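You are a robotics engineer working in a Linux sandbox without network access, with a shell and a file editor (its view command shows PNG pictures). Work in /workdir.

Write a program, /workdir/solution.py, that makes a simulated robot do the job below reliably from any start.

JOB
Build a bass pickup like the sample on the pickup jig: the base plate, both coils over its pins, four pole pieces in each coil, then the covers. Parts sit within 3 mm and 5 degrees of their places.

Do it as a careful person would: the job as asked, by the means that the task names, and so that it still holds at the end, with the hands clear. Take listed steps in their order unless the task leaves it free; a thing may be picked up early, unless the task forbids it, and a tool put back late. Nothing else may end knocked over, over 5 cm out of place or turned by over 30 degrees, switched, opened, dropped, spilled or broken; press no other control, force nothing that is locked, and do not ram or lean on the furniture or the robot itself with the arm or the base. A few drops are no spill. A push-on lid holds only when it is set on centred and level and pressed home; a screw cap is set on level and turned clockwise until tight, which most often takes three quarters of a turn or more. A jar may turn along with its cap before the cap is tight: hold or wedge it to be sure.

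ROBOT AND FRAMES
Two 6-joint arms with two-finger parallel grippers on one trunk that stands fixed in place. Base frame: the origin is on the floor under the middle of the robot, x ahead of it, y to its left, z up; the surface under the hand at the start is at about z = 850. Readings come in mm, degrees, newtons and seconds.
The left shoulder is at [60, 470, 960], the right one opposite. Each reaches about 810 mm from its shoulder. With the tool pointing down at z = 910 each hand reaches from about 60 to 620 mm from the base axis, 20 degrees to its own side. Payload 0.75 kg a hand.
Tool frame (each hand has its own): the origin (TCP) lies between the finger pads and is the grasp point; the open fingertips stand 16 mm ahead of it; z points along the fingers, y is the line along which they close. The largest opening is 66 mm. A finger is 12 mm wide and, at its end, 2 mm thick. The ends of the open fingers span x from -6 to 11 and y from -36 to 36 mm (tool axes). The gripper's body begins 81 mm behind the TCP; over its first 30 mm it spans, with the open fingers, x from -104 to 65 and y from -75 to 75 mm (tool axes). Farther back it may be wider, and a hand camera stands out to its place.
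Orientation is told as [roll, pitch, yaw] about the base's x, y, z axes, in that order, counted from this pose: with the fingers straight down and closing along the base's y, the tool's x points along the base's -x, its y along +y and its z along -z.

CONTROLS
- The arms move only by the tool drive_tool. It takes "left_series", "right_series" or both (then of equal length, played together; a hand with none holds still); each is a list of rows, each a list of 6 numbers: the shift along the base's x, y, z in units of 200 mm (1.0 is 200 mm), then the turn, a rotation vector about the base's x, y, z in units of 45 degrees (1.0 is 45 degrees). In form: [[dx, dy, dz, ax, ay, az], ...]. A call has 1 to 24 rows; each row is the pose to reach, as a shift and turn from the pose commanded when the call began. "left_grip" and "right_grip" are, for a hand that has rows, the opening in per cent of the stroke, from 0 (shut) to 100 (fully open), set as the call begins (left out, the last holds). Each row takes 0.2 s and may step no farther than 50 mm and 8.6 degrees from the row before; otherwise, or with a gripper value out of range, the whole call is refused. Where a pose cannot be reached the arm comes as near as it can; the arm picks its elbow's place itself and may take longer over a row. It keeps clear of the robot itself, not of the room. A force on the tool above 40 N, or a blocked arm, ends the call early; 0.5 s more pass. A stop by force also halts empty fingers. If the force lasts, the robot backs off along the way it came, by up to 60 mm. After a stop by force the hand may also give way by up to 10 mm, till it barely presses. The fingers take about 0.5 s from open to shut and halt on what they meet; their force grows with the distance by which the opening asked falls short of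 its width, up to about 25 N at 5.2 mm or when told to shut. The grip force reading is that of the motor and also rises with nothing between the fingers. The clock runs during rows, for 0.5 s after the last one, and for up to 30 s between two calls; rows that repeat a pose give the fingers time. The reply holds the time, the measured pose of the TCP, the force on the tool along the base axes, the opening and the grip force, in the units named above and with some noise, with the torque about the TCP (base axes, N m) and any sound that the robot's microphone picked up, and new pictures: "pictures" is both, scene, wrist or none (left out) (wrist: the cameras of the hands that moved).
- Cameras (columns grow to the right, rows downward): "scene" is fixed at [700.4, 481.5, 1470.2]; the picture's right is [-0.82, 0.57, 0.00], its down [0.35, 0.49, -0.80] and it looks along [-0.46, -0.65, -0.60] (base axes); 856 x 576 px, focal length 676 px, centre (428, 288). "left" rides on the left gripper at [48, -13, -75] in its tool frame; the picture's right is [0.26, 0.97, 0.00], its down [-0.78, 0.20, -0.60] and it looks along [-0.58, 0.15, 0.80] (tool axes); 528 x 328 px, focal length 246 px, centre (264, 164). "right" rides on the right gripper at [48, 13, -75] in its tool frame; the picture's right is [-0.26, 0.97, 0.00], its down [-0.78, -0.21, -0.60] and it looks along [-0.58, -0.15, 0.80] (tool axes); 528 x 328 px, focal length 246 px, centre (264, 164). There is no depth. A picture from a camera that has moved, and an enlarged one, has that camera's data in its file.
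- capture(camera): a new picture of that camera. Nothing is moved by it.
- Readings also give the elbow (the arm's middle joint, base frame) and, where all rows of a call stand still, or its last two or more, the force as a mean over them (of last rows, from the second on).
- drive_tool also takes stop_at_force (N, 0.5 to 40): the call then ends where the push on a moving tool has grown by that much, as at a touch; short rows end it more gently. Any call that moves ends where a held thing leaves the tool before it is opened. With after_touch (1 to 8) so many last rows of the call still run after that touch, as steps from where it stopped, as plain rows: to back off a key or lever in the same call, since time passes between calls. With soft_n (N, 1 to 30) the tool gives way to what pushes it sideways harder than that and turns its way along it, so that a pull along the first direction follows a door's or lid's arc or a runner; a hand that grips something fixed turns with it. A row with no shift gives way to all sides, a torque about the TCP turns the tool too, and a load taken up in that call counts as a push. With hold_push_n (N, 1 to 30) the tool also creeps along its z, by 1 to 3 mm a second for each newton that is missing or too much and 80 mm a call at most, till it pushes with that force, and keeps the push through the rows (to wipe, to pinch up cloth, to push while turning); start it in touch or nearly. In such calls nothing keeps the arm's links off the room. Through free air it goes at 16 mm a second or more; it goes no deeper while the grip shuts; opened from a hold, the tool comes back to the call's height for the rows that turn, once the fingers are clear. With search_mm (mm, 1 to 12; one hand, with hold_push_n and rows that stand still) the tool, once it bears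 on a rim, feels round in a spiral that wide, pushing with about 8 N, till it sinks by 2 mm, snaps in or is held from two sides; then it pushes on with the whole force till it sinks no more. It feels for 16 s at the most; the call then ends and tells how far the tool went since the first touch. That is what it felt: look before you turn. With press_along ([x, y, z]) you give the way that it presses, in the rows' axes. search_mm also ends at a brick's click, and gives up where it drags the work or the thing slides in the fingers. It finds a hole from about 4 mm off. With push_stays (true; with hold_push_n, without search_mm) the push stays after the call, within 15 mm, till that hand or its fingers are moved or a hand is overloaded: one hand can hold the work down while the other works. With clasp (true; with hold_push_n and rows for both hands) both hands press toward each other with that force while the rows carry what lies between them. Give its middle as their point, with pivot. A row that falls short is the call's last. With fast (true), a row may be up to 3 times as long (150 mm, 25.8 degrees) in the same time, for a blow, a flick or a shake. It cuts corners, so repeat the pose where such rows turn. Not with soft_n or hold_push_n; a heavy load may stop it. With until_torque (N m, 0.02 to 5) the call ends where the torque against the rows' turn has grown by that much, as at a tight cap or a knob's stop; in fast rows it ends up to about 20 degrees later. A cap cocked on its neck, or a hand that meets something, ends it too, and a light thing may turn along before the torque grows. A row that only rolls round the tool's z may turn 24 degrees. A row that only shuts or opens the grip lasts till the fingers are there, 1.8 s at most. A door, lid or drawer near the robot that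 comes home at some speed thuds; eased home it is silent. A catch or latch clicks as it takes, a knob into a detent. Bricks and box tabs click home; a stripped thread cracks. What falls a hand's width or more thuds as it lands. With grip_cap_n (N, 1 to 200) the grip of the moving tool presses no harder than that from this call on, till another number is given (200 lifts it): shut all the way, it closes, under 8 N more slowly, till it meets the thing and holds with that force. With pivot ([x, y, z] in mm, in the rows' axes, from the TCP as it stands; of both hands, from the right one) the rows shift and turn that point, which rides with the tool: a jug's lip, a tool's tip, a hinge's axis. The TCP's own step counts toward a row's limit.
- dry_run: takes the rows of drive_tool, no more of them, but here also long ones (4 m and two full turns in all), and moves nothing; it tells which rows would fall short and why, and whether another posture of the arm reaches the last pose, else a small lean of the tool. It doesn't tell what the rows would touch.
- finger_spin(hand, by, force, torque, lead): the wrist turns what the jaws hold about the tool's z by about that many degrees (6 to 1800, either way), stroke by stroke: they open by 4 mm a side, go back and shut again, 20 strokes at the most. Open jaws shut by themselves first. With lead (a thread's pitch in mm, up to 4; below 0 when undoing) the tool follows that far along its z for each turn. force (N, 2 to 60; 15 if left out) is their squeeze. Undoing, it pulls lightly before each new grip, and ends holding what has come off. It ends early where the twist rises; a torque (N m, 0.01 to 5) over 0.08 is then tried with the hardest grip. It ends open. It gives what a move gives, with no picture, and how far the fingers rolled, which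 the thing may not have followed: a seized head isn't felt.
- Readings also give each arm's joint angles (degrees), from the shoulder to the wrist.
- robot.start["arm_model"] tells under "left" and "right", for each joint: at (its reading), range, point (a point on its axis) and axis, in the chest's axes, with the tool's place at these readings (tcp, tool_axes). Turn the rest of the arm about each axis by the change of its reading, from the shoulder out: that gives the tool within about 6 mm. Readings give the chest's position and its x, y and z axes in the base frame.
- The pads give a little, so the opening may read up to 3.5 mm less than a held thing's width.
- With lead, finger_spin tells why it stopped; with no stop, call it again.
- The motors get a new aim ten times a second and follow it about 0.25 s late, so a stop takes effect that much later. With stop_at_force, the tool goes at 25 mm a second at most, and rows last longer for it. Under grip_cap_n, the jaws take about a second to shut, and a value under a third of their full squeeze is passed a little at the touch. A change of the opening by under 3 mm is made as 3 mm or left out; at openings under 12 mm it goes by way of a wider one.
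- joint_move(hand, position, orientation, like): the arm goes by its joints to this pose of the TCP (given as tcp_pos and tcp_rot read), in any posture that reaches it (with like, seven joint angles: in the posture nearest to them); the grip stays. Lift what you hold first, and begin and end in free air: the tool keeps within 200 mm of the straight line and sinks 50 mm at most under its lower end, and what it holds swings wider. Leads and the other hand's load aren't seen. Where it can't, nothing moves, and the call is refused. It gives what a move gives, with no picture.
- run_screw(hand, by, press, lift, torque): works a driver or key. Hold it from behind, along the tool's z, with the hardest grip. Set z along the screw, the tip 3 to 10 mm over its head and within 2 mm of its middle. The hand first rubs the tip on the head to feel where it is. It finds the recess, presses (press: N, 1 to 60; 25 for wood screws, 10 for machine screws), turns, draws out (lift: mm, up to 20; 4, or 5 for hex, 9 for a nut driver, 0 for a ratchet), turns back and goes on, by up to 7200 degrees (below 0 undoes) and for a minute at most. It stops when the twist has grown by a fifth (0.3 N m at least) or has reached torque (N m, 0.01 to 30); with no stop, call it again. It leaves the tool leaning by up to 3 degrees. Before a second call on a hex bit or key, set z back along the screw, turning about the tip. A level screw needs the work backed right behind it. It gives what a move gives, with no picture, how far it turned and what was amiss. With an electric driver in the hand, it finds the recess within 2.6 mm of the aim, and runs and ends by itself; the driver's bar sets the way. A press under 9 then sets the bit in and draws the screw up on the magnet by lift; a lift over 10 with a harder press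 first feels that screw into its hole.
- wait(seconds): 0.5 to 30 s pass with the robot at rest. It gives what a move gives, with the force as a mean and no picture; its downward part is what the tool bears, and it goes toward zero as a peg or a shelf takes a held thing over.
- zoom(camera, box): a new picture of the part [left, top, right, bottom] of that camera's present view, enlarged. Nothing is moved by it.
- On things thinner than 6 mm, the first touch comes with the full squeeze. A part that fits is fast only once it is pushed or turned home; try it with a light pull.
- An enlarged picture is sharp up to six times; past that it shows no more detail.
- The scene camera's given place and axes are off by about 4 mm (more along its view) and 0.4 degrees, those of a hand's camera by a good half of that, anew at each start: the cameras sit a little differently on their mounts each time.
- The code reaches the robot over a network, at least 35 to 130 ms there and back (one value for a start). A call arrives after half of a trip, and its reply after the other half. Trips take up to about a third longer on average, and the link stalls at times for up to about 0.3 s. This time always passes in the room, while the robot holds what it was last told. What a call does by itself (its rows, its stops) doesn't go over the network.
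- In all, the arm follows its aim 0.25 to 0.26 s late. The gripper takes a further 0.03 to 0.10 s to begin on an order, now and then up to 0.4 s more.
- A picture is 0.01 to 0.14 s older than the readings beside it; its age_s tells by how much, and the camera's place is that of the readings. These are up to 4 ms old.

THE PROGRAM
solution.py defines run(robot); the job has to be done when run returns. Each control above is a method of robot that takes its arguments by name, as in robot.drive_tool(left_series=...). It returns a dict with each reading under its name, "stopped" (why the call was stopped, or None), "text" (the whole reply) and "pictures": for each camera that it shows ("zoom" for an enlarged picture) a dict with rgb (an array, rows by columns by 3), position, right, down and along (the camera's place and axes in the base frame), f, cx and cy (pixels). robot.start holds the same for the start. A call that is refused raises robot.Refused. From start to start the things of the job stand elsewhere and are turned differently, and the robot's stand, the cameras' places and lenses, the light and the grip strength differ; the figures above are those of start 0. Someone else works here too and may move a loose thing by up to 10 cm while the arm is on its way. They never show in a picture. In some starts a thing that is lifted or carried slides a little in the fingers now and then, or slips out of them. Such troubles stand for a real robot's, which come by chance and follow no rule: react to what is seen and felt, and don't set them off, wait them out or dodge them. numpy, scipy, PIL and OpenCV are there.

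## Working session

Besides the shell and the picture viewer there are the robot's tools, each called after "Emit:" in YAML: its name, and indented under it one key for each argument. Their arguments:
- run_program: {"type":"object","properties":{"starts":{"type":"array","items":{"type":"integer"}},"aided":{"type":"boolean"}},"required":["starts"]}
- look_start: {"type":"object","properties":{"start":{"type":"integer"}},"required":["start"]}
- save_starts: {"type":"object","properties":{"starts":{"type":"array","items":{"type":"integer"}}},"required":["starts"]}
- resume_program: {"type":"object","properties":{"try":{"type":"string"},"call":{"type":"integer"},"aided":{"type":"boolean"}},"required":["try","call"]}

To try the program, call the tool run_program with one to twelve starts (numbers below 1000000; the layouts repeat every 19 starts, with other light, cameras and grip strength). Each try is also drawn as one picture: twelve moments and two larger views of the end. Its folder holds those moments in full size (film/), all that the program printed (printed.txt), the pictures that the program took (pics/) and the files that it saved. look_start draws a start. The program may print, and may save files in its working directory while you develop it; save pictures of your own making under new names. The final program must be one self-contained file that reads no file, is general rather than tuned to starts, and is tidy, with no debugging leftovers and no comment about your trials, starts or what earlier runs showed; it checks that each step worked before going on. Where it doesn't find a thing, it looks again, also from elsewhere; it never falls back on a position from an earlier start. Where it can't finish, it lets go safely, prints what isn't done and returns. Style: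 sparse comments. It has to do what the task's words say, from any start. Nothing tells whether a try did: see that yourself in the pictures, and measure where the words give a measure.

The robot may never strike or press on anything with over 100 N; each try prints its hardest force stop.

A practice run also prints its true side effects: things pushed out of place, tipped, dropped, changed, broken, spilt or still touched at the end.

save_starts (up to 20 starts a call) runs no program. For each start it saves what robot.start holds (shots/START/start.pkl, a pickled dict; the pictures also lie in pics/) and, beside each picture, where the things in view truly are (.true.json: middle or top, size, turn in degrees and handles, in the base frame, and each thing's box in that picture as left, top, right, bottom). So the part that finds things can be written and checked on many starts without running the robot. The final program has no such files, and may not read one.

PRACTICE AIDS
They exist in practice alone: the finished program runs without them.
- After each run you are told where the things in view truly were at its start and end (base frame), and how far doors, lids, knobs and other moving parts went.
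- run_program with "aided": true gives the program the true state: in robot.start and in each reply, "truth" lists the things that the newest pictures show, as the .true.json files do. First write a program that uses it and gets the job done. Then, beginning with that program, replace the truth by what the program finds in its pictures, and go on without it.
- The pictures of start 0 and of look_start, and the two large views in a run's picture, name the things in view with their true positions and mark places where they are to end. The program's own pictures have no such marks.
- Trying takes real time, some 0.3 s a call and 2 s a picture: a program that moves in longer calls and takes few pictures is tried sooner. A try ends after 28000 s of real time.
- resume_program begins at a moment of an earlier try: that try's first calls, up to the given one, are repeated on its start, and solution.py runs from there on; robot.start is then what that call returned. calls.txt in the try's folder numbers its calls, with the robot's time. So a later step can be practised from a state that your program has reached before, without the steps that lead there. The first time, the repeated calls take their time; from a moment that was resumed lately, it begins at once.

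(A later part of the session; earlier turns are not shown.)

Emit:
run_program:
  starts: [44,45,47,48,49,51,52,53]
  aided: true

```text
start 44: the program ran to its end; ended at 2567 s after 899 calls; force stops 0; side effects: none; picture: runs/016_start44/film.png
truly, at the start (base frame, mm): base plate middle [418.0, 108.0, 867.0], turned -91.0 degrees; pickup coil middle [575.0, -249.0, 857.0], turned 97.0 degrees; pickup cover middle [357.0, -52.0, 858.0], turned 111.0 degrees; pole piece middle [360.0, 134.0, 859.0], turned 139.0 degrees; pole piece middle [445.0, 230.0, 859.0], turned -139.0 degrees; pole piece middle [568.0, 139.0, 859.0], turned -55.0 degrees; pole piece middle [505.0, 55.0, 867.0], turned -90.0 degrees; pickup coil middle [486.0, -369.0, 857.0], turned 54.0 degrees; pickup cover middle [467.0, -274.0, 858.0], turned 98.0 degrees; pole piece middle [538.0, 257.0, 859.0], turned -68.0 degrees; pole piece middle [429.0, 284.0, 859.0], turned 150.0 degrees; pole piece middle [545.0, 95.0, 867.0], turned -90.0 degrees; pole piece middle [545.0, 55.0, 867.0], turned -90.0 degrees; plate rest middle [418.0, 108.0, 856.0], turned -91.0 degrees; pole piece holder middle [525.0, 115.0, 857.0], turned -90.0 degrees; sample pickup middle [561.0, -100.0, 877.0], turned -90.0 degrees
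truly, at the end (base frame, mm): base plate middle [435.0, -100.0, 875.0], turned -90.0 degrees; pickup coil middle [418.0, -130.0, 881.0], turned -90.0 degrees; pickup cover middle [453.0, -70.0, 882.0], turned 90.0 degrees; pole piece middle [360.0, 134.0, 859.0], turned 139.0 degrees; pole piece middle [445.0, 230.0, 859.0], turned -139.0 degrees; pole piece middle [568.0, 139.0, 859.0], turned -55.0 degrees; pole piece middle [505.0, 55.0, 867.0], turned -90.0 degrees; pickup coil middle [452.0, -70.0, 881.0], turned -90.0 degrees; pickup cover middle [418.0, -130.0, 882.0], turned -90.0 degrees; pole piece middle [538.0, 257.0, 859.0], turned -68.0 degrees; pole piece middle [429.0, 284.0, 859.0], turned 150.0 degrees; pole piece middle [545.0, 95.0, 867.0], turned -90.0 degrees; pole piece middle [545.0, 55.0, 867.0], turned -90.0 degrees
truly, parts that move: test button slides from 0 (shut) to 4 (open) mm: -0 at the start, -0 to -0 on the way, -0 at the end
Trying again: the plate is not in the fingers
Trying again: the coil is not in the fingers
Trying again: no coil is within reach
Trying again: the coil is not in the fingers
Trying again: the cover is not in the fingers
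Trying again: the cover cannot be put there as it is held
Trying again: the cover is not in the fingers
Not done: 8 of 8 pole parts are not in place.

start 45: the program ran to its end; ended at 1009 s after 579 calls; force stops 0; side effects: none; picture: runs/016_start45/film.png
truly, at the start (base frame, mm): base plate middle [295.0, 61.0, 867.0], turned -86.0 degrees; pickup coil middle [270.0, -321.0, 857.0], turned -60.0 degrees; pickup cover middle [493.0, -307.0, 858.0], turned -87.0 degrees; pole piece middle [356.0, 81.0, 859.0], turned 63.0 degrees; pole piece middle [405.0, 246.0, 859.0], turned 73.0 degrees; pole piece middle [405.0, 45.0, 867.0], turned -90.0 degrees; pole piece middle [405.0, 5.0, 867.0], turned -90.0 degrees; pickup coil middle [371.0, -393.0, 857.0], turned -112.0 degrees; pickup cover middle [434.0, -400.0, 858.0], turned 105.0 degrees; pole piece middle [406.0, 180.0, 859.0], turned -111.0 degrees; pole piece middle [331.0, 167.0, 859.0], turned 177.0 degrees; pole piece middle [339.0, 198.0, 859.0], turned -179.0 degrees; pole piece middle [445.0, 5.0, 867.0], turned -90.0 degrees; plate rest middle [295.0, 61.0, 856.0], turned -86.0 degrees; pole piece holder middle [425.0, 65.0, 857.0], turned -90.0 degrees; guitar pick middle [548.0, 258.0, 851.0], turned -53.0 degrees
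truly, at the end (base frame, mm): base plate middle [335.0, -150.0, 875.0], turned 90.0 degrees; pickup coil middle [352.0, -120.0, 881.0], turned 90.0 degrees; pickup cover middle [353.0, -120.0, 882.0], turned -89.0 degrees; pole piece middle [356.0, 81.0, 859.0], turned 63.0 degrees; pole piece middle [405.0, 246.0, 859.0], turned 73.0 degrees; pole piece middle [405.0, 45.0, 867.0], turned -90.0 degrees; pole piece middle [405.0, 5.0, 867.0], turned -90.0 degrees; pickup coil middle [318.0, -180.0, 881.0], turned -90.0 degrees; pickup cover middle [318.0, -180.0, 882.0], turned -90.0 degrees; pole piece middle [406.0, 180.0, 859.0], turned -111.0 degrees; pole piece middle [331.0, 167.0, 859.0], turned 177.0 degrees; pole piece middle [339.0, 198.0, 859.0], turned -179.0 degrees; pole piece middle [445.0, 5.0, 867.0], turned -90.0 degrees; nine-volt battery middle [585.0, -315.0, 874.0], turned -117.0 degrees; sample pickup middle [462.0, -150.0, 877.0], turned -90.0 degrees
truly, parts that move: front workbox catch turns from 0 (shut) to 180 (open) degrees: 0 at the start, 0 to 0 on the way, 0 at the end
Trying again: the plate is not in the fingers
Trying again: the coil is not in the fingers
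Trying again: the coil is not in the fingers
Trying again: the cover is not in the fingers
Trying again: the cover is not in the fingers
Not done: 8 of 8 pole parts are not in place.

start 47: the program ran to its end; ended at 650 s after 235 calls; force stops 0; side effects: none; picture: runs/016_start47/film.png
truly, at the start (base frame, mm): base plate middle [347.0, 160.0, 867.0], turned -92.0 degrees; pickup coil middle [337.0, -239.0, 857.0], turned -110.0 degrees; pickup cover middle [495.0, -349.0, 858.0], turned -2.0 degrees; pole piece middle [415.0, 203.0, 859.0], turned 34.0 degrees; pole piece middle [326.0, 280.0, 859.0], turned 175.0 degrees; pole piece middle [331.0, 333.0, 859.0], turned 84.0 degrees; pole piece middle [455.0, 105.0, 867.0], turned -90.0 degrees; pickup coil middle [544.0, -242.0, 857.0], turned -146.0 degrees; pickup cover middle [453.0, -195.0, 858.0], turned 83.0 degrees; pole piece middle [519.0, 164.0, 859.0], turned 103.0 degrees; pole piece middle [413.0, 141.0, 859.0], turned -96.0 degrees; pole piece middle [516.0, 301.0, 859.0], turned 125.0 degrees; pole piece middle [495.0, 105.0, 867.0], turned -90.0 degrees; plate rest middle [347.0, 160.0, 856.0], turned -92.0 degrees; sample pickup middle [511.0, -50.0, 877.0], turned -90.0 degrees; pole piece holder middle [475.0, 165.0, 857.0], turned -90.0 degrees
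truly, at the end (base frame, mm): base plate middle [385.0, -50.0, 875.0], turned 90.0 degrees; pickup coil middle [459.0, -80.0, 864.0], turned 101.0 degrees; pickup cover middle [495.0, -349.0, 858.0], turned -2.0 degrees; pole piece middle [415.0, 203.0, 859.0], turned 34.0 degrees; pole piece middle [326.0, 280.0, 859.0], turned 175.0 degrees; pole piece middle [331.0, 333.0, 859.0], turned 84.0 degrees; pole piece middle [455.0, 105.0, 867.0], turned -90.0 degrees; pickup coil middle [401.0, -20.0, 881.0], turned -90.0 degrees; pickup cover middle [453.0, -195.0, 858.0], turned 83.0 degrees; pole piece middle [519.0, 164.0, 859.0], turned 103.0 degrees; pole piece middle [413.0, 141.0, 859.0], turned -96.0 degrees; pole piece middle [516.0, 301.0, 859.0], turned 125.0 degrees; pole piece middle [495.0, 105.0, 867.0], turned -90.0 degrees; plate rest middle [346.0, 160.0, 856.0], turned -92.0 degrees; pole piece holder middle [475.0, 165.0, 857.0], turned -90.0 degrees
truly, parts that move: test button slides from 0 (shut) to 4 (open) mm: -0 at the start, -0 to -0 on the way, -0 at the end
Trying again: the coil is not in the fingers
Trying again: the coil is not in the fingers
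Trying again: the coil is not in the fingers
Trying again: no coil is within reach
Trying again: no coil is within reach
Trying again: no coil is within reach
Trying again: no coil is within reach
Stopped: no coil is within reach
Not done: 1 of 2 coil parts are not in place.
Not done: 2 of 2 cover parts are not in place.
Not done: 8 of 8 pole parts are not in place.

start 48: the program ran to its end; ended at 201 s after 153 calls; force stops 0; side effects: bp coil0 on the floor; picture: runs/016_start48/film.png
truly, at the start (base frame, mm): base plate middle [331.0, -8.0, 867.0], turned -90.0 degrees; pickup coil middle [268.0, -291.0, 857.0], turned -56.0 degrees; pickup cover middle [362.0, -351.0, 858.0], turned -162.0 degrees; pole piece middle [271.0, 115.0, 859.0], turned -105.0 degrees; pole piece middle [405.0, 88.0, 859.0], turned 92.0 degrees; pole piece middle [373.0, 140.0, 859.0], turned -32.0 degrees; pole piece middle [409.0, -43.0, 867.0], turned -99.0 degrees; pickup coil middle [393.0, -469.0, 857.0], turned -112.0 degrees; pickup cover middle [320.0, -476.0, 858.0], turned 79.0 degrees; pole piece middle [275.0, 172.0, 859.0], turned 123.0 degrees; pole piece middle [259.0, 81.0, 859.0], turned -29.0 degrees; pole piece middle [264.0, 1.0, 859.0], turned -84.0 degrees; pole piece middle [448.0, -49.0, 867.0], turned -99.0 degrees; sample pickup middle [461.0, -200.0, 877.0], turned -90.0 degrees; plate rest middle [331.0, -8.0, 856.0], turned -90.0 degrees; pole piece holder middle [437.0, 13.0, 857.0], turned -99.0 degrees
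truly, at the end (base frame, mm): base plate middle [335.0, -200.0, 875.0], turned 90.0 degrees; pickup coil middle [-546.0, -460.0, 7.0], turned -170.0 degrees; pickup cover middle [362.0, -351.0, 858.0], turned -162.0 degrees; pole piece middle [271.0, 115.0, 859.0], turned -105.0 degrees; pole piece middle [405.0, 88.0, 859.0], turned 92.0 degrees; pole piece middle [373.0, 140.0, 859.0], turned -32.0 degrees; pole piece middle [409.0, -43.0, 867.0], turned -98.0 degrees; pickup coil middle [393.0, -469.0, 857.0], turned -112.0 degrees; pickup cover middle [320.0, -476.0, 858.0], turned 79.0 degrees; pole piece middle [275.0, 172.0, 859.0], turned 123.0 degrees; pole piece middle [259.0, 81.0, 859.0], turned -29.0 degrees; pole piece middle [264.0, 1.0, 859.0], turned -84.0 degrees; pole piece middle [449.0, -49.0, 867.0], turned -98.0 degrees; plate rest middle [331.0, -6.0, 856.0], turned -89.0 degrees; sample pickup middle [461.0, -200.0, 877.0], turned -90.0 degrees; pole piece holder middle [438.0, 13.0, 857.0], turned -98.0 degrees
truly, parts that move: front workbox catch turns from 0 (shut) to 180 (open) degrees: 0 at the start, 0 to 0 on the way, 0 at the end
Trying again: the coil is not in the fingers
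6, in fill
    self.advance(goal)
    ~~~~~~~~~~~~^^^^^^
  File "solution.py", line 1742, in advance
    self.place(arm, stop)
    ~~~~~~~~~~^^^^^^^^^^^
  File "solution.py", line 1674, in place
    self.deliver(arm, goal)
    ~~~~~~~~~~~~^^^^^^^^^^^
  File "solution.py", line 1655, in deliver
    way = self.approach(arm, goal)
  File "solution.py", line 1958, in _inject
    if any('SOUND' in l and 'thud' in l for l in _S['lines'][-5:]): raise _Abort('fell through')
                                                                    ^^^^^^^^^^^^^^^^^^^^^^^^^^^^
<run_path>._Abort: fell through

start 49: the program ran to its end; ended at 2403 s after 636 calls; force stops 0; side effects: none; picture: runs/016_start49/film.png
truly, at the start (base frame, mm): base plate middle [332.0, 174.0, 867.0], turned -84.0 degrees; pickup coil middle [254.0, -123.0, 857.0], turned 38.0 degrees; pickup cover middle [518.0, -208.0, 858.0], turned 172.0 degrees; pole piece middle [459.0, 266.0, 859.0], turned 179.0 degrees; pole piece middle [430.0, 337.0, 859.0], turned 85.0 degrees; pole piece middle [377.0, 306.0, 859.0], turned -8.0 degrees; pole piece middle [415.0, 92.0, 867.0], turned -86.0 degrees; pickup coil middle [265.0, -265.0, 857.0], turned 109.0 degrees; pickup cover middle [393.0, -249.0, 858.0], turned -126.0 degrees; pole piece middle [350.0, 337.0, 859.0], turned 122.0 degrees; pole piece middle [261.0, 167.0, 859.0], turned 127.0 degrees; pole piece middle [315.0, 286.0, 859.0], turned 16.0 degrees; pole piece middle [454.0, 95.0, 867.0], turned -86.0 degrees; front workbox catch middle [608.0, 478.0, 890.0], turned to 0.0 degrees (shut 0.0, open 180.0); guitar pick middle [562.0, 405.0, 851.0], turned -90.0 degrees; guitar pick middle [548.0, 358.0, 851.0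], turned -53.0 degrees
truly, at the end (base frame, mm): base plate middle [335.0, -50.0, 875.0], turned -90.0 degrees; pickup coil middle [270.0, -263.0, 871.0], turned 117.0 degrees; pickup cover middle [518.0, -208.0, 858.0], turned 172.0 degrees; pole piece middle [459.0, 266.0, 859.0], turned 179.0 degrees; pole piece middle [430.0, 337.0, 859.0], turned 85.0 degrees; pole piece middle [377.0, 306.0, 859.0], turned -8.0 degrees; pole piece middle [415.0, 92.0, 867.0], turned -86.0 degrees; pickup coil middle [265.0, -265.0, 857.0], turned 109.0 degrees; pickup cover middle [393.0, -249.0, 858.0], turned -126.0 degrees; pole piece middle [350.0, 337.0, 859.0], turned 122.0 degrees; pole piece middle [285.0, 143.0, 854.0], turned -74.0 degrees; pole piece middle [315.0, 286.0, 859.0], turned 16.0 degrees; pole piece middle [454.0, 95.0, 867.0], turned -86.0 degrees; plate rest middle [332.0, 174.0, 856.0], turned -84.0 degrees; pole piece holder middle [431.0, 153.0, 857.0], turned -86.0 degrees; guitar pick middle [562.0, 280.0, 851.0], turned -16.0 degrees
truly, parts that move: front workbox catch turns from 0 (shut) to 180 (open) degrees: 0 at the start, 0 to 0 on the way, 0 at the end; test button slides from 0 (shut) to 4 (open) mm: -0 at the start, -0 to -0 on the way, -0 at the end
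Trying again: the plate is not in the fingers
Trying again: the coil is not in the fingers
Trying again: the coil is not where it was
Trying again: the coil is not where it was
Trying again: the coil is not where it was
Trying again: the coil is not where it was
Trying again: the coil is not where it was
Trying again: the coil is not where it was
Stopped: the coil is not where it was
Not done: 2 of 2 coil parts are not in place.
Not done: 2 of 2 cover parts are not in place.
Not done: 8 of 8 pole parts are not in place.

start 51: the program ran to its end; ended at 2429 s after 754 calls; force stops 0; side effects: none; picture: runs/016_start51/film.png
truly, at the start (base frame, mm): base plate middle [360.0, -35.0, 867.0], turned -90.0 degrees; pickup coil middle [544.0, -409.0, 857.0], turned 160.0 degrees; pickup cover middle [435.0, -381.0, 858.0], turned 10.0 degrees; pole piece middle [298.0, 46.0, 859.0], turned -71.0 degrees; pole piece middle [415.0, 57.0, 859.0], turned -88.0 degrees; pole piece middle [425.0, -22.0, 859.0], turned -172.0 degrees; pole piece middle [473.0, -110.0, 867.0], turned -92.0 degrees; pickup coil middle [352.0, -486.0, 857.0], turned 69.0 degrees; pickup cover middle [458.0, -504.0, 858.0], turned -115.0 degrees; pole piece middle [376.0, 95.0, 859.0], turned -150.0 degrees; pole piece middle [296.0, -20.0, 859.0], turned -70.0 degrees; pole piece middle [306.0, 81.0, 859.0], turned 140.0 degrees; pole piece middle [513.0, -112.0, 867.0], turned -92.0 degrees; plate rest middle [360.0, -35.0, 856.0], turned -90.0 degrees; pole piece holder middle [496.0, -51.0, 857.0], turned -92.0 degrees; sample pickup middle [511.0, -250.0, 877.0], turned -90.0 degrees
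truly, at the end (base frame, mm): base plate middle [385.0, -250.0, 875.0], turned 90.0 degrees; pickup coil middle [403.0, -219.0, 881.0], turned 90.0 degrees; pickup cover middle [402.0, -219.0, 882.0], turned -90.0 degrees; pole piece middle [298.0, 46.0, 859.0], turned -71.0 degrees; pole piece middle [415.0, 57.0, 859.0], turned -88.0 degrees; pole piece middle [425.0, -22.0, 859.0], turned -172.0 degrees; pole piece middle [473.0, -110.0, 867.0], turned -92.0 degrees; pickup coil middle [369.0, -280.0, 881.0], turned 90.0 degrees; pickup cover middle [447.0, -295.0, 858.0], turned -86.0 degrees; pole piece middle [376.0, 95.0, 859.0], turned -150.0 degrees; pole piece middle [296.0, -20.0, 859.0], turned -70.0 degrees; pole piece middle [306.0, 81.0, 859.0], turned 140.0 degrees; pole piece middle [513.0, -112.0, 867.0], turned -92.0 degrees; workbox handle middle [578.0, 482.0, 865.0], turned to -0.0 degrees (shut 0.0, open 72.0); sample pickup middle [511.0, -250.0, 877.0], turned -90.0 degrees; nine-volt battery middle [635.0, -415.0, 874.0], turned -117.0 degrees
truly, parts that move: workbox handle turns from 0 (shut) to 72 (open) degrees: -0 at the start, -0 to -0 on the way, -0 at the end; test button slides from 0 (shut) to 4 (open) mm: -0 at the start, -0 to -0 on the way, -0 at the end
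Trying again: the coil is not in the fingers
Trying again: the coil is not in the fingers
Trying again: the cover is not in the fingers
Trying again: the cover is not in the fingers
Trying again: the cover is not in the fingers
Trying again: the cover is not where it was
Trying again: no cover is within reach
Trying again: the cover is not where it was
Trying again: no cover is within reach
Stopped: no cover is within reach
Not done: 1 of 2 cover parts are not in place.
Not done: 8 of 8 pole parts are not in place.

start 52: the program ran to its end; ended at 192 s after 146 calls; force stops 0; side effects: bp coil0 on the floor; picture: runs/016_start52/film.png
truly, at the start (base frame, mm): base plate middle [346.0, 55.0, 867.0], turned -75.0 degrees; pickup coil middle [393.0, -309.0, 857.0], turned -14.0 degrees; pickup cover middle [307.0, -304.0, 858.0], turned 74.0 degrees; pole piece middle [425.0, 238.0, 859.0], turned -70.0 degrees; pole piece middle [349.0, 199.0, 859.0], turned -40.0 degrees; pole piece middle [294.0, 168.0, 859.0], turned -155.0 degrees; pole piece middle [455.0, 5.0, 867.0], turned -90.0 degrees; pickup coil middle [558.0, -328.0, 857.0], turned 113.0 degrees; pickup cover middle [376.0, -406.0, 858.0], turned 84.0 degrees; pole piece middle [362.0, 252.0, 859.0], turned 14.0 degrees; pole piece middle [421.0, 57.0, 859.0], turned 102.0 degrees; pole piece middle [518.0, 83.0, 859.0], turned -172.0 degrees; pole piece middle [495.0, 5.0, 867.0], turned -90.0 degrees; plate rest middle [346.0, 55.0, 856.0], turned -75.0 degrees; pole piece holder middle [475.0, 65.0, 857.0], turned -90.0 degrees; guitar pick middle [598.0, 258.0, 851.0], turned -53.0 degrees
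truly, at the end (base frame, mm): base plate middle [385.0, -150.0, 875.0], turned -90.0 degrees; pickup coil middle [-223.0, -132.0, 7.0], turned -35.0 degrees; pickup cover middle [307.0, -304.0, 858.0], turned 74.0 degrees; pole piece middle [425.0, 238.0, 859.0], turned -70.0 degrees; pole piece middle [349.0, 199.0, 859.0], turned -40.0 degrees; pole piece middle [294.0, 168.0, 859.0], turned -155.0 degrees; pole piece middle [455.0, 5.0, 867.0], turned -90.0 degrees; pickup coil middle [558.0, -328.0, 857.0], turned 113.0 degrees; pickup cover middle [376.0, -406.0, 858.0], turned 84.0 degrees; pole piece middle [362.0, 252.0, 859.0], turned 14.0 degrees; pole piece middle [421.0, 57.0, 859.0], turned 102.0 degrees; pole piece middle [518.0, 83.0, 859.0], turned -172.0 degrees; pole piece middle [495.0, 5.0, 867.0], turned -90.0 degrees; sample pickup middle [511.0, -150.0, 877.0], turned -90.0 degrees; plate rest middle [346.0, 55.0, 856.0], turned -75.0 degrees; pole piece holder middle [475.0, 65.0, 857.0], turned -90.0 degrees
truly, parts that move: workbox handle turns from 0 (shut) to 72 (open) degrees: -0 at the start, -0 to -0 on the way, -0 at the end
Trying again: the plate is not in the fingers
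Trying again: the coil is not in the fingers
6, in fill
    self.advance(goal)
    ~~~~~~~~~~~~^^^^^^
  File "solution.py", line 1742, in advance
    self.place(arm, stop)
    ~~~~~~~~~~^^^^^^^^^^^
  File "solution.py", line 1674, in place
    self.deliver(arm, goal)
    ~~~~~~~~~~~~^^^^^^^^^^^
  File "solution.py", line 1655, in deliver
    way = self.approach(arm, goal)
  File "solution.py", line 1958, in _inject
    if any('SOUND' in l and 'thud' in l for l in _S['lines'][-5:]): raise _Abort('fell through')
                                                                    ^^^^^^^^^^^^^^^^^^^^^^^^^^^^
<run_path>._Abort: fell through

start 53: the program ran to its end; ended at 856 s after 532 calls; force stops 0; side effects: none; picture: runs/016_start53/film.png
truly, at the start (base frame, mm): base plate middle [365.0, 46.0, 867.0], turned -88.0 degrees; pickup coil middle [497.0, -297.0, 857.0], turned 35.0 degrees; pickup cover middle [337.0, -365.0, 858.0], turned -143.0 degrees; pole piece middle [304.0, 99.0, 859.0], turned 83.0 degrees; pole piece middle [432.0, 77.0, 859.0], turned 67.0 degrees; pole piece middle [305.0, 73.0, 859.0], turned 55.0 degrees; pole piece middle [473.0, 18.0, 867.0], turned -98.0 degrees; pickup coil middle [320.0, -261.0, 857.0], turned 179.0 degrees; pickup cover middle [505.0, -416.0, 858.0], turned -36.0 degrees; pole piece middle [390.0, 155.0, 859.0], turned 135.0 degrees; pole piece middle [443.0, 236.0, 859.0], turned -55.0 degrees; pole piece middle [368.0, 244.0, 859.0], turned -102.0 degrees; pole piece middle [512.0, 13.0, 867.0], turned -98.0 degrees; plate rest middle [365.0, 46.0, 856.0], turned -88.0 degrees; pole piece holder middle [500.0, 75.0, 857.0], turned -98.0 degrees; sample pickup middle [511.0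, -150.0, 877.0], turned -90.0 degrees
truly, at the end (base frame, mm): base plate middle [385.0, -150.0, 875.0], turned -90.0 degrees; pickup coil middle [369.0, -180.0, 881.0], turned 90.0 degrees; pickup cover middle [402.0, -120.0, 882.0], turned 90.0 degrees; pole piece middle [304.0, 99.0, 859.0], turned 83.0 degrees; pole piece middle [432.0, 77.0, 859.0], turned 67.0 degrees; pole piece middle [305.0, 73.0, 859.0], turned 55.0 degrees; pole piece middle [473.0, 18.0, 867.0], turned -98.0 degrees; pickup coil middle [402.0, -120.0, 881.0], turned -90.0 degrees; pickup cover middle [369.0, -181.0, 882.0], turned 90.0 degrees; pole piece middle [390.0, 155.0, 859.0], turned 135.0 degrees; pole piece middle [443.0, 236.0, 859.0], turned -55.0 degrees; pole piece middle [368.0, 244.0, 859.0], turned -102.0 degrees; pole piece middle [512.0, 13.0, 867.0], turned -98.0 degrees
truly, parts that move: workbox handle turns from 0 (shut) to 72 (open) degrees: -0 at the start, -0 to -0 on the way, -0 at the end
Trying again: the plate is not in the fingers
Trying again: the coil is not in the fingers
Trying again: the coil is not in the fingers
Trying again: the cover is not in the fingers
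Trying again: the cover is not in the fingers
Not done: 8 of 8 pole parts are not in place.
```

```bash
cd /workdir; for s in 48 52; do echo == $s; grep -v '      move\|match' runs/016_start$s/trace.txt | grep -A3 -B1 'DROP' | cut -c1-170; done; for s in 44 45 53; do echo == $s; grep -E 'DROP|TRUE|ROUTE|MISHAP|SEARCH|PLACED|SET DOWN|cpu' runs/016_start$s/trace.txt | cut -c1-130 | uniq -f2 | awk '!/TRUE/ || prev!~/TRUE/ {print} {prev=$0}'; done
```

```text
== 48
[119 146s] picked [0.2 0.  5.3] yaw -180.0 tilt 179.8
[121 149s] DROP coil on jig [352. -97. 850.] parallel True roll 0
[122 150s] MISHAP the coil is not in the fingers
[123 152s] SEARCH coil [352.05 -96.98 922.81]
[123 152s] EXAMINE coil [352. -97. 860.] 50 -35
--
[149 195s] picked [0.  0.  8.3] yaw -180.0 tilt 179.9
[151 198s] DROP coil on jig [ 285. -155.  850.] parallel True roll 0
[152 199s] MISHAP the coil is not in the fingers
[153 201s] SOUND heard: thud, thud, thud
[153 201s] Traceback (most recent call last):
== 52
[51 73s] picked [ 29.7 -17.   -2.9] yaw -180.0 tilt 174.1
[55 78s] DROP plate on jig [ 355. -111.  850.] parallel False roll 0
[56 80s] MISHAP the plate is not in the fingers
[57 82s] SEARCH plate [370.14 -81.11 913.64]
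[57 82s] EXAMINE plate [370. -81. 860.] 50 -35
--
[112 138s] picked [0.2 0.  5.3] yaw -179.9 tilt 179.8
[114 140s] DROP coil on jig [ 343. -142.  850.] parallel False roll 0
[115 141s] MISHAP the coil is not in the fingers
[116 143s] SEARCH coil [ 342.49 -140.76  923.55]
[116 143s] EXAMINE coil [ 342. -141.  860.] 50 -10
== 44
[36 47s] SEARCH pole None
[90 177s] ROUTE plate [417.3 109.1 865. ] yaw 89.3 tilt 0.0 cost 5.4 right goal [432.9 -99.6 870.2] yaw 89.7 tilt 0.1
[110 202s] MISHAP the plate is not in the fingers
[110 202s] SEARCH plate [400.32  74.75 920.04]
[114 207s]   TRUE [418.0, 101.0, 867.0] yaw -91.0 tilt 0
[114 207s] ROUTE plate [417.6 103.1 863.3] yaw 89.1 tilt 0.0 cost 5.3 right goal [434.7 -98.7 870.2] yaw 89.9 tilt 0.0
[154 246s] PLACED plate [ 0.52 -0.1 ]
[154 246s] ROUTE coil [ 573.6 -249.1  850. ] yaw 96.5 tilt 0.0 cost 0.9 right goal [ 416.4 -130.3  873.1] yaw -90.2 tilt 0.1
[171 263s] DROP coil on coil [ 484. -381.  850.] parallel False roll 0
[172 264s] MISHAP the coil is not in the fingers
[173 266s] SEARCH coil [ 483.21 -381.87  920.58]
[177 269s]   TRUE [481.0, -382.0, 871.0] yaw -138.0 tilt 0
[311 1202s] MISHAP no coil is within reach
[311 1202s] SEARCH coil None
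[454 1885s] ROUTE coil [ 484.2 -381.6  863.9] yaw 42.1 tilt 0.0 cost 0.1 right goal [ 419.3 -130.   873.3] yaw -90.0 tilt 0.1
[471 1913s] DROP coil on coil [ 500. -364.  850.] parallel False roll 0
[472 1914s] MISHAP the coil is not in the fingers
[473 1916s] SEARCH coil [ 500.04 -364.33  922.49]
[477 1919s]   TRUE [496.0, -365.0, 871.0] yaw 150.0 tilt 0
[493 1953s] ROUTE coil [ 498.5 -364.   863.1] yaw 150.6 tilt 0.9 cost 0.2 right goal [ 419.2 -130.2  873.3] yaw -90.0 tilt 0.1
[527 1994s] PLACED coil [ 0.34 -0.15]
[527 1994s] ROUTE coil [ 488.4 -368.8  849.9] yaw 53.8 tilt 0.0 cost 2.5 right goal [453.3 -69.8 873.5] yaw -89.8 tilt 0.2
[580 2039s] PLACED coil [ 0.33 -0.19]
[580 2039s] ROUTE cover [358.5 -51.9 850.1] yaw 111.0 tilt 0.1 cost 0.2 right goal [ 419.7 -130.2  873.3] yaw 90.5 tilt 0.1
[597 2056s] DROP cover on jig [ 420. -191.  851.] parallel False roll 0
[598 2057s] MISHAP the cover is not in the fingers
[599 2059s] SEARCH cover [ 421.35 -192.26  925.31]
[603 2063s]   TRUE [441.0, -210.0, 877.0] yaw 110.0 tilt 90
[606 2086s] ROUTE cover [ 450.5 -208.1  878.5] yaw -69.1 tilt 90.4 cost 12.4 right spot [ 545.7 -254.2  884. ] yaw 0.0 tilt 90.0
[639 2135s] SEARCH cover [ 540. -260.  884.]
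[643 2140s]   TRUE [538.0, -260.0, 884.0] yaw -135.0 tilt 90
[649 2182s] ROUTE cover [ 545.7 -253.6  884. ] yaw 113.7 tilt 90.0 cost 4.3 right spot [ 524. -308.  850.] yaw 90.2 tilt 0.0
[679 2229s] SEARCH cover [ 524.   -308.    858.15]
[684 2234s]   TRUE [522.0, -307.0, 858.0] yaw -90.0 tilt 180
[690 2272s] ROUTE cover [ 523.9 -307.1  866.2] yaw -89.8 tilt 180.0 cost 10.8 right spot [ 476.  -355.9  884. ] yaw 0.0 tilt 90.0
[721 2320s] SEARCH cover [ 476. -364.  884.]
[725 2323s]   TRUE [474.0, -364.0, 884.0] yaw 90.0 tilt 90
[731 2362s] ROUTE cover [ 476.4 -356.1  883.9] yaw -159.3 tilt 90.0 cost 4.5 right spot [ 476. -364.  850.] yaw 90.2 tilt 0.0
[755 2402s] MISHAP the cover cannot be put there as it is held
[769 2415s] ROUTE cover [ 476.4 -356.2  883.8] yaw 165.8 tilt 90.0 cost 4.5 right spot [ 476. -364.  850.] yaw 90.2 tilt 0.0
[788 2432s] MISHAP the cover is not in the fingers
[794 2437s] SEARCH cover [ 476.   -364.    858.15]
[798 2441s]   TRUE [481.0, -363.0, 858.0] yaw -91.0 tilt 0
[798 2441s] ROUTE cover [ 469.3 -273.9  850.1] yaw 98.5 tilt 0.1 cost 0.3 right goal [ 419.5 -130.3  873.4] yaw 90.6 tilt 0.2
[817 2459s] DROP cover on jig [ 435. -188.  851.] parallel False roll 0
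[818 2460s] MISHAP the cover is not in the fingers
[819 2462s] SEARCH cover [ 434.11 -186.35  924.56]
[823 2466s]   TRUE [426.0, -203.0, 873.0] yaw 112.0 tilt 25
[826 2486s] ROUTE cover [ 427.4 -200.   865. ] yaw 111.7 tilt 24.5 cost 0.7 right goal [ 419.4 -130.3  873.4] yaw 90.6 tilt 0.2
[860 2531s] PLACED cover [0.1  0.03]
[860 2531s] ROUTE cover [ 482.8 -362.5  850. ] yaw 88.7 tilt 0.0 cost 2.7 right goal [452.9 -69.7 873.7] yaw -89.4 tilt 0.2
[897 2563s] PLACED cover [ 0.36 -0.06]
[899 2567s] cpu 1775
== 45
[34 48s] ROUTE plate [295.7  59.1 863.9] yaw 94.1 tilt 0.0 cost 0.3 right goal [ 335.  -151.8  870. ] yaw 90.2 tilt 0.0
[52 78s] DROP plate on jig [337. -66. 850.] parallel False roll 0
[53 79s] MISHAP the plate is not in the fingers
[54 81s] SEARCH plate [367.64 -55.92 915.02]
[58 84s]   TRUE [332.0, -58.0, 875.0] yaw 51.0 tilt 18
[58 84s] ROUTE plate [331.5 -59.5 874.1] yaw 51.1 tilt 15.8 cost 1.2 right goal [ 335.  -150.6  870. ] yaw 89.9 tilt 0.0
[100 125s] PLACED plate [0.76 0.  ]
[100 125s] ROUTE coil [ 271.4 -320.9  850. ] yaw 120.2 tilt 0.0 cost 0.2 right goal [ 353.2 -119.9  873.1] yaw 90.1 tilt 0.1
[119 143s] DROP coil on jig [311. -47. 850.] parallel False roll 0
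[120 144s] MISHAP the coil is not in the fingers
[121 146s] SEARCH coil [311.28 -45.72 922.95]
[125 149s]   TRUE [348.0, -22.0, 857.0] yaw 47.0 tilt 180
[128 173s] ROUTE coil [348.8 -22.2 850. ] yaw 46.9 tilt 0.0 cost 0.9 right goal [ 353.  -119.4  873.3] yaw 90.1 tilt 0.1
[144 189s] DROP coil on cover [ 500. -331.  850.] parallel False roll 0
[145 190s] MISHAP the coil is not in the fingers
[146 192s] SEARCH coil [ 501.   -332.05  923.68]
[150 196s]   TRUE [500.0, -332.0, 874.0] yaw 25.0 tilt 180
[150 196s] ROUTE coil [ 501.5 -332.1  866. ] yaw 25.0 tilt 0.0 cost 0.1 right goal [ 353.6 -119.1  873.3] yaw 90.1 tilt 0.1
[187 228s] PLACED coil [ 0.16 -0.12]
[187 228s] ROUTE coil [ 372.1 -392.8  850. ] yaw 68.1 tilt 0.0 cost 0.2 right goal [ 319.8 -179.3  873.1] yaw 90.2 tilt 0.1
[226 261s] PLACED coil [ 0.5  -0.27]
[226 261s] ROUTE cover [ 493.6 -307.2  849.9] yaw 93.2 tilt 0.0 cost 0.3 right goal [ 353.2 -119.5  873. ] yaw 90.2 tilt 0.1
[243 276s] DROP cover on jig [ 381. -209.  850.] parallel True roll 0
[244 277s] MISHAP the cover is not in the fingers
[245 279s] SEARCH cover [ 379.68 -208.28  924.94]
[249 283s]   TRUE [406.0, -209.0, 862.0] yaw -93.0 tilt 164
[255 348s] ROUTE cover [ 404.8 -209.3  869.9] yaw 86.7 tilt 163.7 cost 14.0 right spot [ 364.1 -324.   884. ] yaw 0.0 tilt 90.0
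[289 409s] SEARCH cover [ 356. -324.  884.]
[293 413s]   TRUE [356.0, -324.0, 884.0] yaw 180.0 tilt 90
[299 478s] ROUTE cover [ 364.7 -324.1  884. ] yaw -46.9 tilt 90.0 cost 3.6 right spot [ 356. -324.  850.] yaw 89.8 tilt 0.0
[333 540s] SEARCH cover [ 356.   -324.    858.15]
[338 546s]   TRUE [356.0, -324.0, 858.0] yaw -90.0 tilt 0
[338 546s] ROUTE cover [ 356.3 -324.1  850.1] yaw 90.1 tilt 0.0 cost 0.2 right goal [ 352.8 -119.8  873. ] yaw 90.2 tilt 0.1
[354 563s] DROP cover on jig [387. -81. 850.] parallel True roll 0
[355 564s] MISHAP the cover is not in the fingers
[356 566s] SEARCH cover [385.82 -80.71 924.18]
[360 570s]   TRUE [423.0, -55.0, 864.0] yaw -124.0 tilt 156
[363 602s] ROUTE cover [421.4 -53.5 871.2] yaw 56.0 tilt 155.8 cost 11.9 right spot [ 356.  -324.   866.3] yaw -90.2 tilt 180.0
[394 660s] SEARCH cover [ 356.   -324.    858.15]
[399 664s]   TRUE [355.0, -324.0, 858.0] yaw -90.0 tilt 180
[405 730s] ROUTE cover [ 355.7 -323.1  866.3] yaw 89.6 tilt 180.0 cost 10.3 right spot [ 364.1 -324.   884. ] yaw 0.0 tilt 90.0
[438 790s] SEARCH cover [ 356. -324.  884.]
[442 793s]   TRUE [357.0, -323.0, 884.0] yaw 180.0 tilt 90
[448 859s] ROUTE cover [ 365.4 -323.7  884. ] yaw -46.1 tilt 90.0 cost 3.6 right spot [ 356. -324.  850.] yaw 89.8 tilt 0.0
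[481 918s] SEARCH cover [ 356.   -324.    858.15]
[486 924s]   TRUE [357.0, -324.0, 858.0] yaw -90.0 tilt 0
[486 924s] ROUTE cover [ 356.7 -324.3  850.1] yaw 89.8 tilt 0.0 cost 0.2 right goal [ 352.7 -119.8  873. ] yaw 90.2 tilt 0.1
[532 965s] PLACED cover [0.37 0.05]
[532 965s] ROUTE cover [ 433.7 -400.6  850. ] yaw 105.2 tilt 0.1 cost 0.3 right goal [ 318.3 -179.9  872.9] yaw 89.9 tilt 0.1
[577 1006s] PLACED cover [0.17 0.06]
[579 1009s] cpu 563
== 53
[36 44s] SEARCH pole None
[53 78s] ROUTE plate [359.5  44.9 865. ] yaw 92.2 tilt 0.0 cost 1.2 right goal [ 379.3 -152.1  870.1] yaw 90.2 tilt 0.0
[70 99s] DROP plate on jig [ 380. -261.  850.] parallel False roll 0
[71 100s] MISHAP the plate is not in the fingers
[72 103s] SEARCH plate [ 400.29 -235.76  911.46]
[76 106s]   TRUE [384.0, -259.0, 870.0] yaw 81.0 tilt 1
[82 116s] ROUTE plate [ 376.4 -281.7  866.2] yaw 81.8 tilt 0.0 cost 0.2 right goal [ 380.4 -150.8  870.4] yaw 90.2 tilt 0.1
[87 122s] ROUTE plate [ 379.2 -259.5  865.6] yaw 81.7 tilt 0.0 cost 1.1 right goal [ 380.3 -150.8  870.4] yaw 90.2 tilt 0.1
[130 163s] PLACED plate [ 0.69 -0.04]
[130 163s] ROUTE coil [ 316.5 -261.8  849.9] yaw 179.0 tilt 0.0 cost 0.2 right goal [ 397.9 -120.4  873.4] yaw 90.4 tilt 0.1
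[149 181s] DROP coil on jig [ 426. -122.  851.] parallel True roll 0
[150 182s] MISHAP the coil is not in the fingers
[151 184s] SEARCH coil [ 424.31 -122.84  921.15]
[155 188s]   TRUE [452.0, -114.0, 857.0] yaw -69.0 tilt 180
[155 188s] ROUTE coil [ 447.  -114.4  850. ] yaw 110.8 tilt 0.0 cost 2.1 right goal [ 397.7 -120.4  873.5] yaw 90.3 tilt 0.1
[172 204s] DROP coil on jig [ 426. -215.  851.] parallel True roll 0
[173 205s] MISHAP the coil is not in the fingers
[174 207s] SEARCH coil [ 426.33 -215.49  926.76]
[178 211s]   TRUE [448.0, -226.0, 857.0] yaw -88.0 tilt 0
[178 211s] ROUTE coil [ 444.9 -225.9  850. ] yaw 92.3 tilt 0.0 cost 3.2 right goal [ 398.  -120.   873.6] yaw 90.3 tilt 0.1
[212 242s] PLACED coil [0.25 0.02]
[212 242s] ROUTE coil [ 493.4 -296.7  849.7] yaw 35.4 tilt 0.0 cost 0.1 right goal [ 364.6 -179.9  873.5] yaw 90.5 tilt 0.1
[248 270s] PLACED coil [ 0.26 -0.06]
[248 270s] ROUTE cover [ 334.5 -365.   850. ] yaw 37.1 tilt 0.0 cost 0.2 right goal [ 398.2 -119.   873.5] yaw 90.4 tilt 0.1
[266 286s] DROP cover on jig [ 354. -236.  850.] parallel False roll 0
[267 288s] MISHAP the cover is not in the fingers
[268 290s] SEARCH cover [ 353.71 -234.38  923.03]
[272 294s]   TRUE [345.0, -278.0, 858.0] yaw -5.0 tilt 180
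[275 326s] ROUTE cover [ 342.1 -277.7  866.3] yaw 175.5 tilt 180.0 cost 10.6 right spot [ 420.1 -332.   884. ] yaw 0.0 tilt 90.0
[309 386s] SEARCH cover [ 412. -332.  884.]
[313 390s]   TRUE [425.0, -333.0, 884.0] yaw 0.0 tilt 90
[319 446s] ROUTE cover [ 430.1 -331.9  884. ] yaw 18.3 tilt 90.0 cost 3.6 right spot [ 412. -332.  850.] yaw 90.2 tilt 0.0
[350 502s] SEARCH cover [ 412.   -332.    858.15]
[355 508s]   TRUE [417.0, -334.0, 858.0] yaw 90.0 tilt 0
[355 508s] ROUTE cover [ 413.2 -333.   850. ] yaw 90.0 tilt 0.0 cost 0.3 right goal [ 398.  -118.9  873.5] yaw 90.4 tilt 0.1
[371 526s] DROP cover on coil [402. -84. 874.] parallel False roll 0
[372 528s] MISHAP the cover is not in the fingers
[373 530s] SEARCH cover [400.91 -82.99 922.07]
[377 533s]   TRUE [392.0, -14.0, 864.0] yaw 46.0 tilt 180
[383 598s] ROUTE cover [387.3 -13.1 872.4] yaw -134.2 tilt 180.0 cost 13.0 right spot [ 412.  -323.9  884. ] yaw 0.0 tilt 90.0
[415 659s] SEARCH cover [ 412. -332.  884.]
[420 664s]   TRUE [416.0, -332.0, 884.0] yaw 89.0 tilt 90
[426 729s] ROUTE cover [ 412.6 -322.4  884. ] yaw 3.3 tilt 90.0 cost 3.6 right spot [ 412. -332.  850.] yaw 90.2 tilt 0.0
[447 780s] MISHAP the cover is not in the fingers
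[453 785s] SEARCH cover [ 412.   -332.    858.15]
[457 790s]   TRUE [417.0, -334.0, 858.0] yaw 90.0 tilt 0
[457 790s] ROUTE cover [ 413.3 -332.9  850. ] yaw 89.9 tilt 0.0 cost 0.3 right goal [ 398.2 -118.6  873.6] yaw 90.3 tilt 0.2
[493 822s] PLACED cover [0.38 0.03]
[493 822s] ROUTE cover [ 502.2 -414.7  849.9] yaw 144.0 tilt 0.0 cost 0.2 right goal [ 364.7 -178.9  873.5] yaw 90.4 tilt 0.2
[530 853s] PLACED cover [0.24 0.  ]
[532 856s] cpu 441
```

```bash
cd /workdir; grep -v '      move' runs/016_start49/trace.txt | grep -A42 'DROP coil' | cut -c1-190; echo; grep -v '      move' runs/016_start44/trace.txt | awk -F'[][ ]' '$2>=171 && $2<=200' | grep -v match | cut -c1-190
```

```text
[116 131s] DROP coil on coil [ 263. -261.  850.] parallel False roll 0
[117 132s] MISHAP the coil is not in the fingers
[118 134s] SEARCH coil [ 264.39 -261.27  924.23]
[118 134s] EXAMINE coil [ 264. -261.  860.] 50 -10
[120 137s]     grip r 66.0 -> 66.0
[122 138s]    match cover q 0.68 n 61 chi 6 [-1.7  0.6 -1.8] [ 0.1  0.2 -0.1]
[122 138s]    match coil q 0.18 n 158 chi 12 [-0.2  1.5  0.1] [-0.2  0.1  0.1]
[122 138s]    match coil q 0.18 n 158 chi 12 [-0.2  1.5  0.1] [-0.2  0.1  0.1]
[122 138s]    match coil+ q 0.24 n 158 chi 979 [ 2.5 -8.4  0. ] [-0.  -0.   7.2]
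[122 138s]   detect coil *(264,-261,22 t0)0.49 (277,-281,17 t4)0.11 (270,-259,7 t0)0.06 (201,-221,7 t0)-0.01 hints 0
[122 138s]   TRUE [265.0, -265.0, 857.0] yaw 109.0 tilt 0
[132 141s]   detect coil (643,-310,7 t0)0.18 (548,-346,7 t0)0.18 (556,-286,7 t0)0.18 (538,-53,7 t0)0.17 (538,-79,7 t0)0.17 hints 0
[143 149s]   detect coil (643,-310,7 t0)0.19 (556,-286,7 t0)0.17 (548,-346,7 t0)0.17 (576,-3,7 t0)0.17 (538,-66,7 t0)0.17 hints 0
[143 149s] EXAMINE coil [ 270. -300.  860.] 55 0
[147 158s]    match coil q 0.71 n 141 chi 1 [ 0.3  0.3 -0. ] [ 0.  -0.1 -0.1]
[147 158s]   detect coil (255,-264,6 t56)0.20 (259,-262,-5 t52)0.20 (207,-253,8 t87)0.20 (258,-263,6 t88)0.19 hints 0
[147 158s]   TRUE [265.0, -265.0, 857.0] yaw 109.0 tilt 0
[147 158s] EXAMINE coil [ 270. -210.  860.] 55 0
[150 181s]    match cover q 0.67 n 48 chi 1 [-0.5 -0.4  0.3] [-0.1 -0.  -0.1]
[150 181s]    match coil q 0.72 n 146 chi 3 [-0.1 -0.6 -0.2] [-0.  -0.2  0. ]
[150 181s]   detect coil (264,-260,22 t0)0.51 (267,-260,19 t15)0.45 (313,-157,28 t112)0.15 (320,-152,18 t68)0.14 hints 0
[150 181s]   TRUE [270.0, -263.0, 871.0] yaw 117.0 tilt 0
[150 181s] EXAMINE coil [ 180. -210.  860.] 55 0
[153 202s]    match coil q 0.70 n 155 chi 1 [ 0.4 -0.1 -0.3] [ 0.1 -0.1  0. ]
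[153 202s]   detect coil (256,-263,3 t74)0.27 (256,-263,4 t105)0.27 (213,-265,-15 t70)0.18 (255,-263,5 t46)0.18 hints 1
[153 202s]   TRUE [265.0, -265.0, 857.0] yaw 109.0 tilt 0
[153 202s] EXAMINE coil [ 257. -264.  854.] 25 25
[156 222s]    match cover q 0.65 n 12 chi 0 [-0.1 -0.2  0. ] [-0. -0. -0.]
[156 222s]    match coil q 0.71 n 158 chi 1 [-0.2  0.2 -0.2] [-0.1  0.1  0. ]
[156 222s]   detect coil (264,-261,21 t0)0.50 (222,-281,38 t92)0.17 (251,-265,3 t94)0.16 (251,-265,3 t85)0.16 hints 0
[156 222s]   TRUE [265.0, -265.0, 857.0] yaw 109.0 tilt 0
[156 222s] EXAMINE coil [ 360. -300.  860.] 55 0
[159 241s]    match cover q 0.70 n 148 chi 4 [-0.2  1.   0.7] [ 0.1 -0.1  0.1]
[159 241s]   detect coil (373,-257,39 t7)0.12 (387,-250,23 t0)0.08 (417,-248,5 t73)0.07 (410,-253,2 t97)0.06 hints 0
[159 241s]   TRUE [270.0, -263.0, 871.0] yaw 117.0 tilt 0
[159 241s] EXAMINE coil [ 360. -210.  860.] 55 0
[162 259s]    match cover q 0.71 n 155 chi 3 [-0.8 -0.1  0.2] [-0.1  0.1 -0.1]
[162 259s]   detect coil (376,-248,34 t21)0.21 (323,-163,44 t112)0.14 (346,-143,-5 t56)0.13 (330,-155,25 t64)0.13 hints 1
[162 259s]   TRUE [270.0, -263.0, 871.0] yaw 117.0 tilt 0
[162 259s] EXAMINE coil [ 377. -248.  885.] 25 25
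[165 283s]    match cover q 0.73 n 148 chi 2 [-0.2  0.5  0.3] [ 0.1  0.  -0. ]
[165 283s]   detect coil (393,-233,24 t78)0.21 (392,-235,24 t96)0.21 (399,-226,3 t98)0.14 (383,-243,15 t72)0.12 hints 0
[165 283s]   TRUE [270.0, -263.0, 871.0] yaw 117.0 tilt 0

[171 263s] DROP coil on coil [ 484. -381.  850.] parallel False roll 0
[172 264s] MISHAP the coil is not in the fingers
[173 266s] SEARCH coil [ 483.21 -381.87  920.58]
[173 266s] EXAMINE coil [ 483. -382.  860.] 50 -10
[175 268s]     grip r 66.0 -> 65.6
[177 269s]   detect coil (482,-381,19 t1)0.39 (482,-381,19 t1)0.39 (482,-381,18 t2)0.39 (482,-381,18 t2)0.39 hints 1
[177 269s]   TRUE [481.0, -382.0, 871.0] yaw -138.0 tilt 0
[177 269s] EXAMINE coil [ 482. -381.  869.] 25 25
[180 290s]   detect coil (482,-381,19 t1)0.41 (482,-381,19 t1)0.41 (482,-381,19 t1)0.41 (483,-381,18 t3)0.36 hints 1
[180 290s]   TRUE [481.0, -382.0, 871.0] yaw -138.0 tilt 0
[180 290s] EXAMINE coil [ 482. -381.  869.] 25 95
[183 312s]   detect coil *(482,-381,18 t0)0.73 (482,-381,17 t0)0.73 (482,-381,17 t0)0.73 (482,-380,17 t2)0.71 hints 0
[183 312s]   TRUE [481.0, -382.0, 871.0] yaw -138.0 tilt 0
[193 332s]   detect coil (404,66,20 t0)0.22 (644,-408,7 t0)0.18 (653,-336,7 t0)0.16 (653,-357,7 t0)0.16 (451,-8,19 t0)0.15 hints 1
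[193 332s] EXAMINE coil [404.  67. 870.] 25 25
[196 340s]   detect coil (401,67,13 t97)0.12 (405,63,2 t85)0.11 (404,64,2 t91)0.10 (444,63,1 t60)0.10 hints 0
[196 340s]   TRUE [486.0, -369.0, 857.0] yaw 54.0 tilt 0
```

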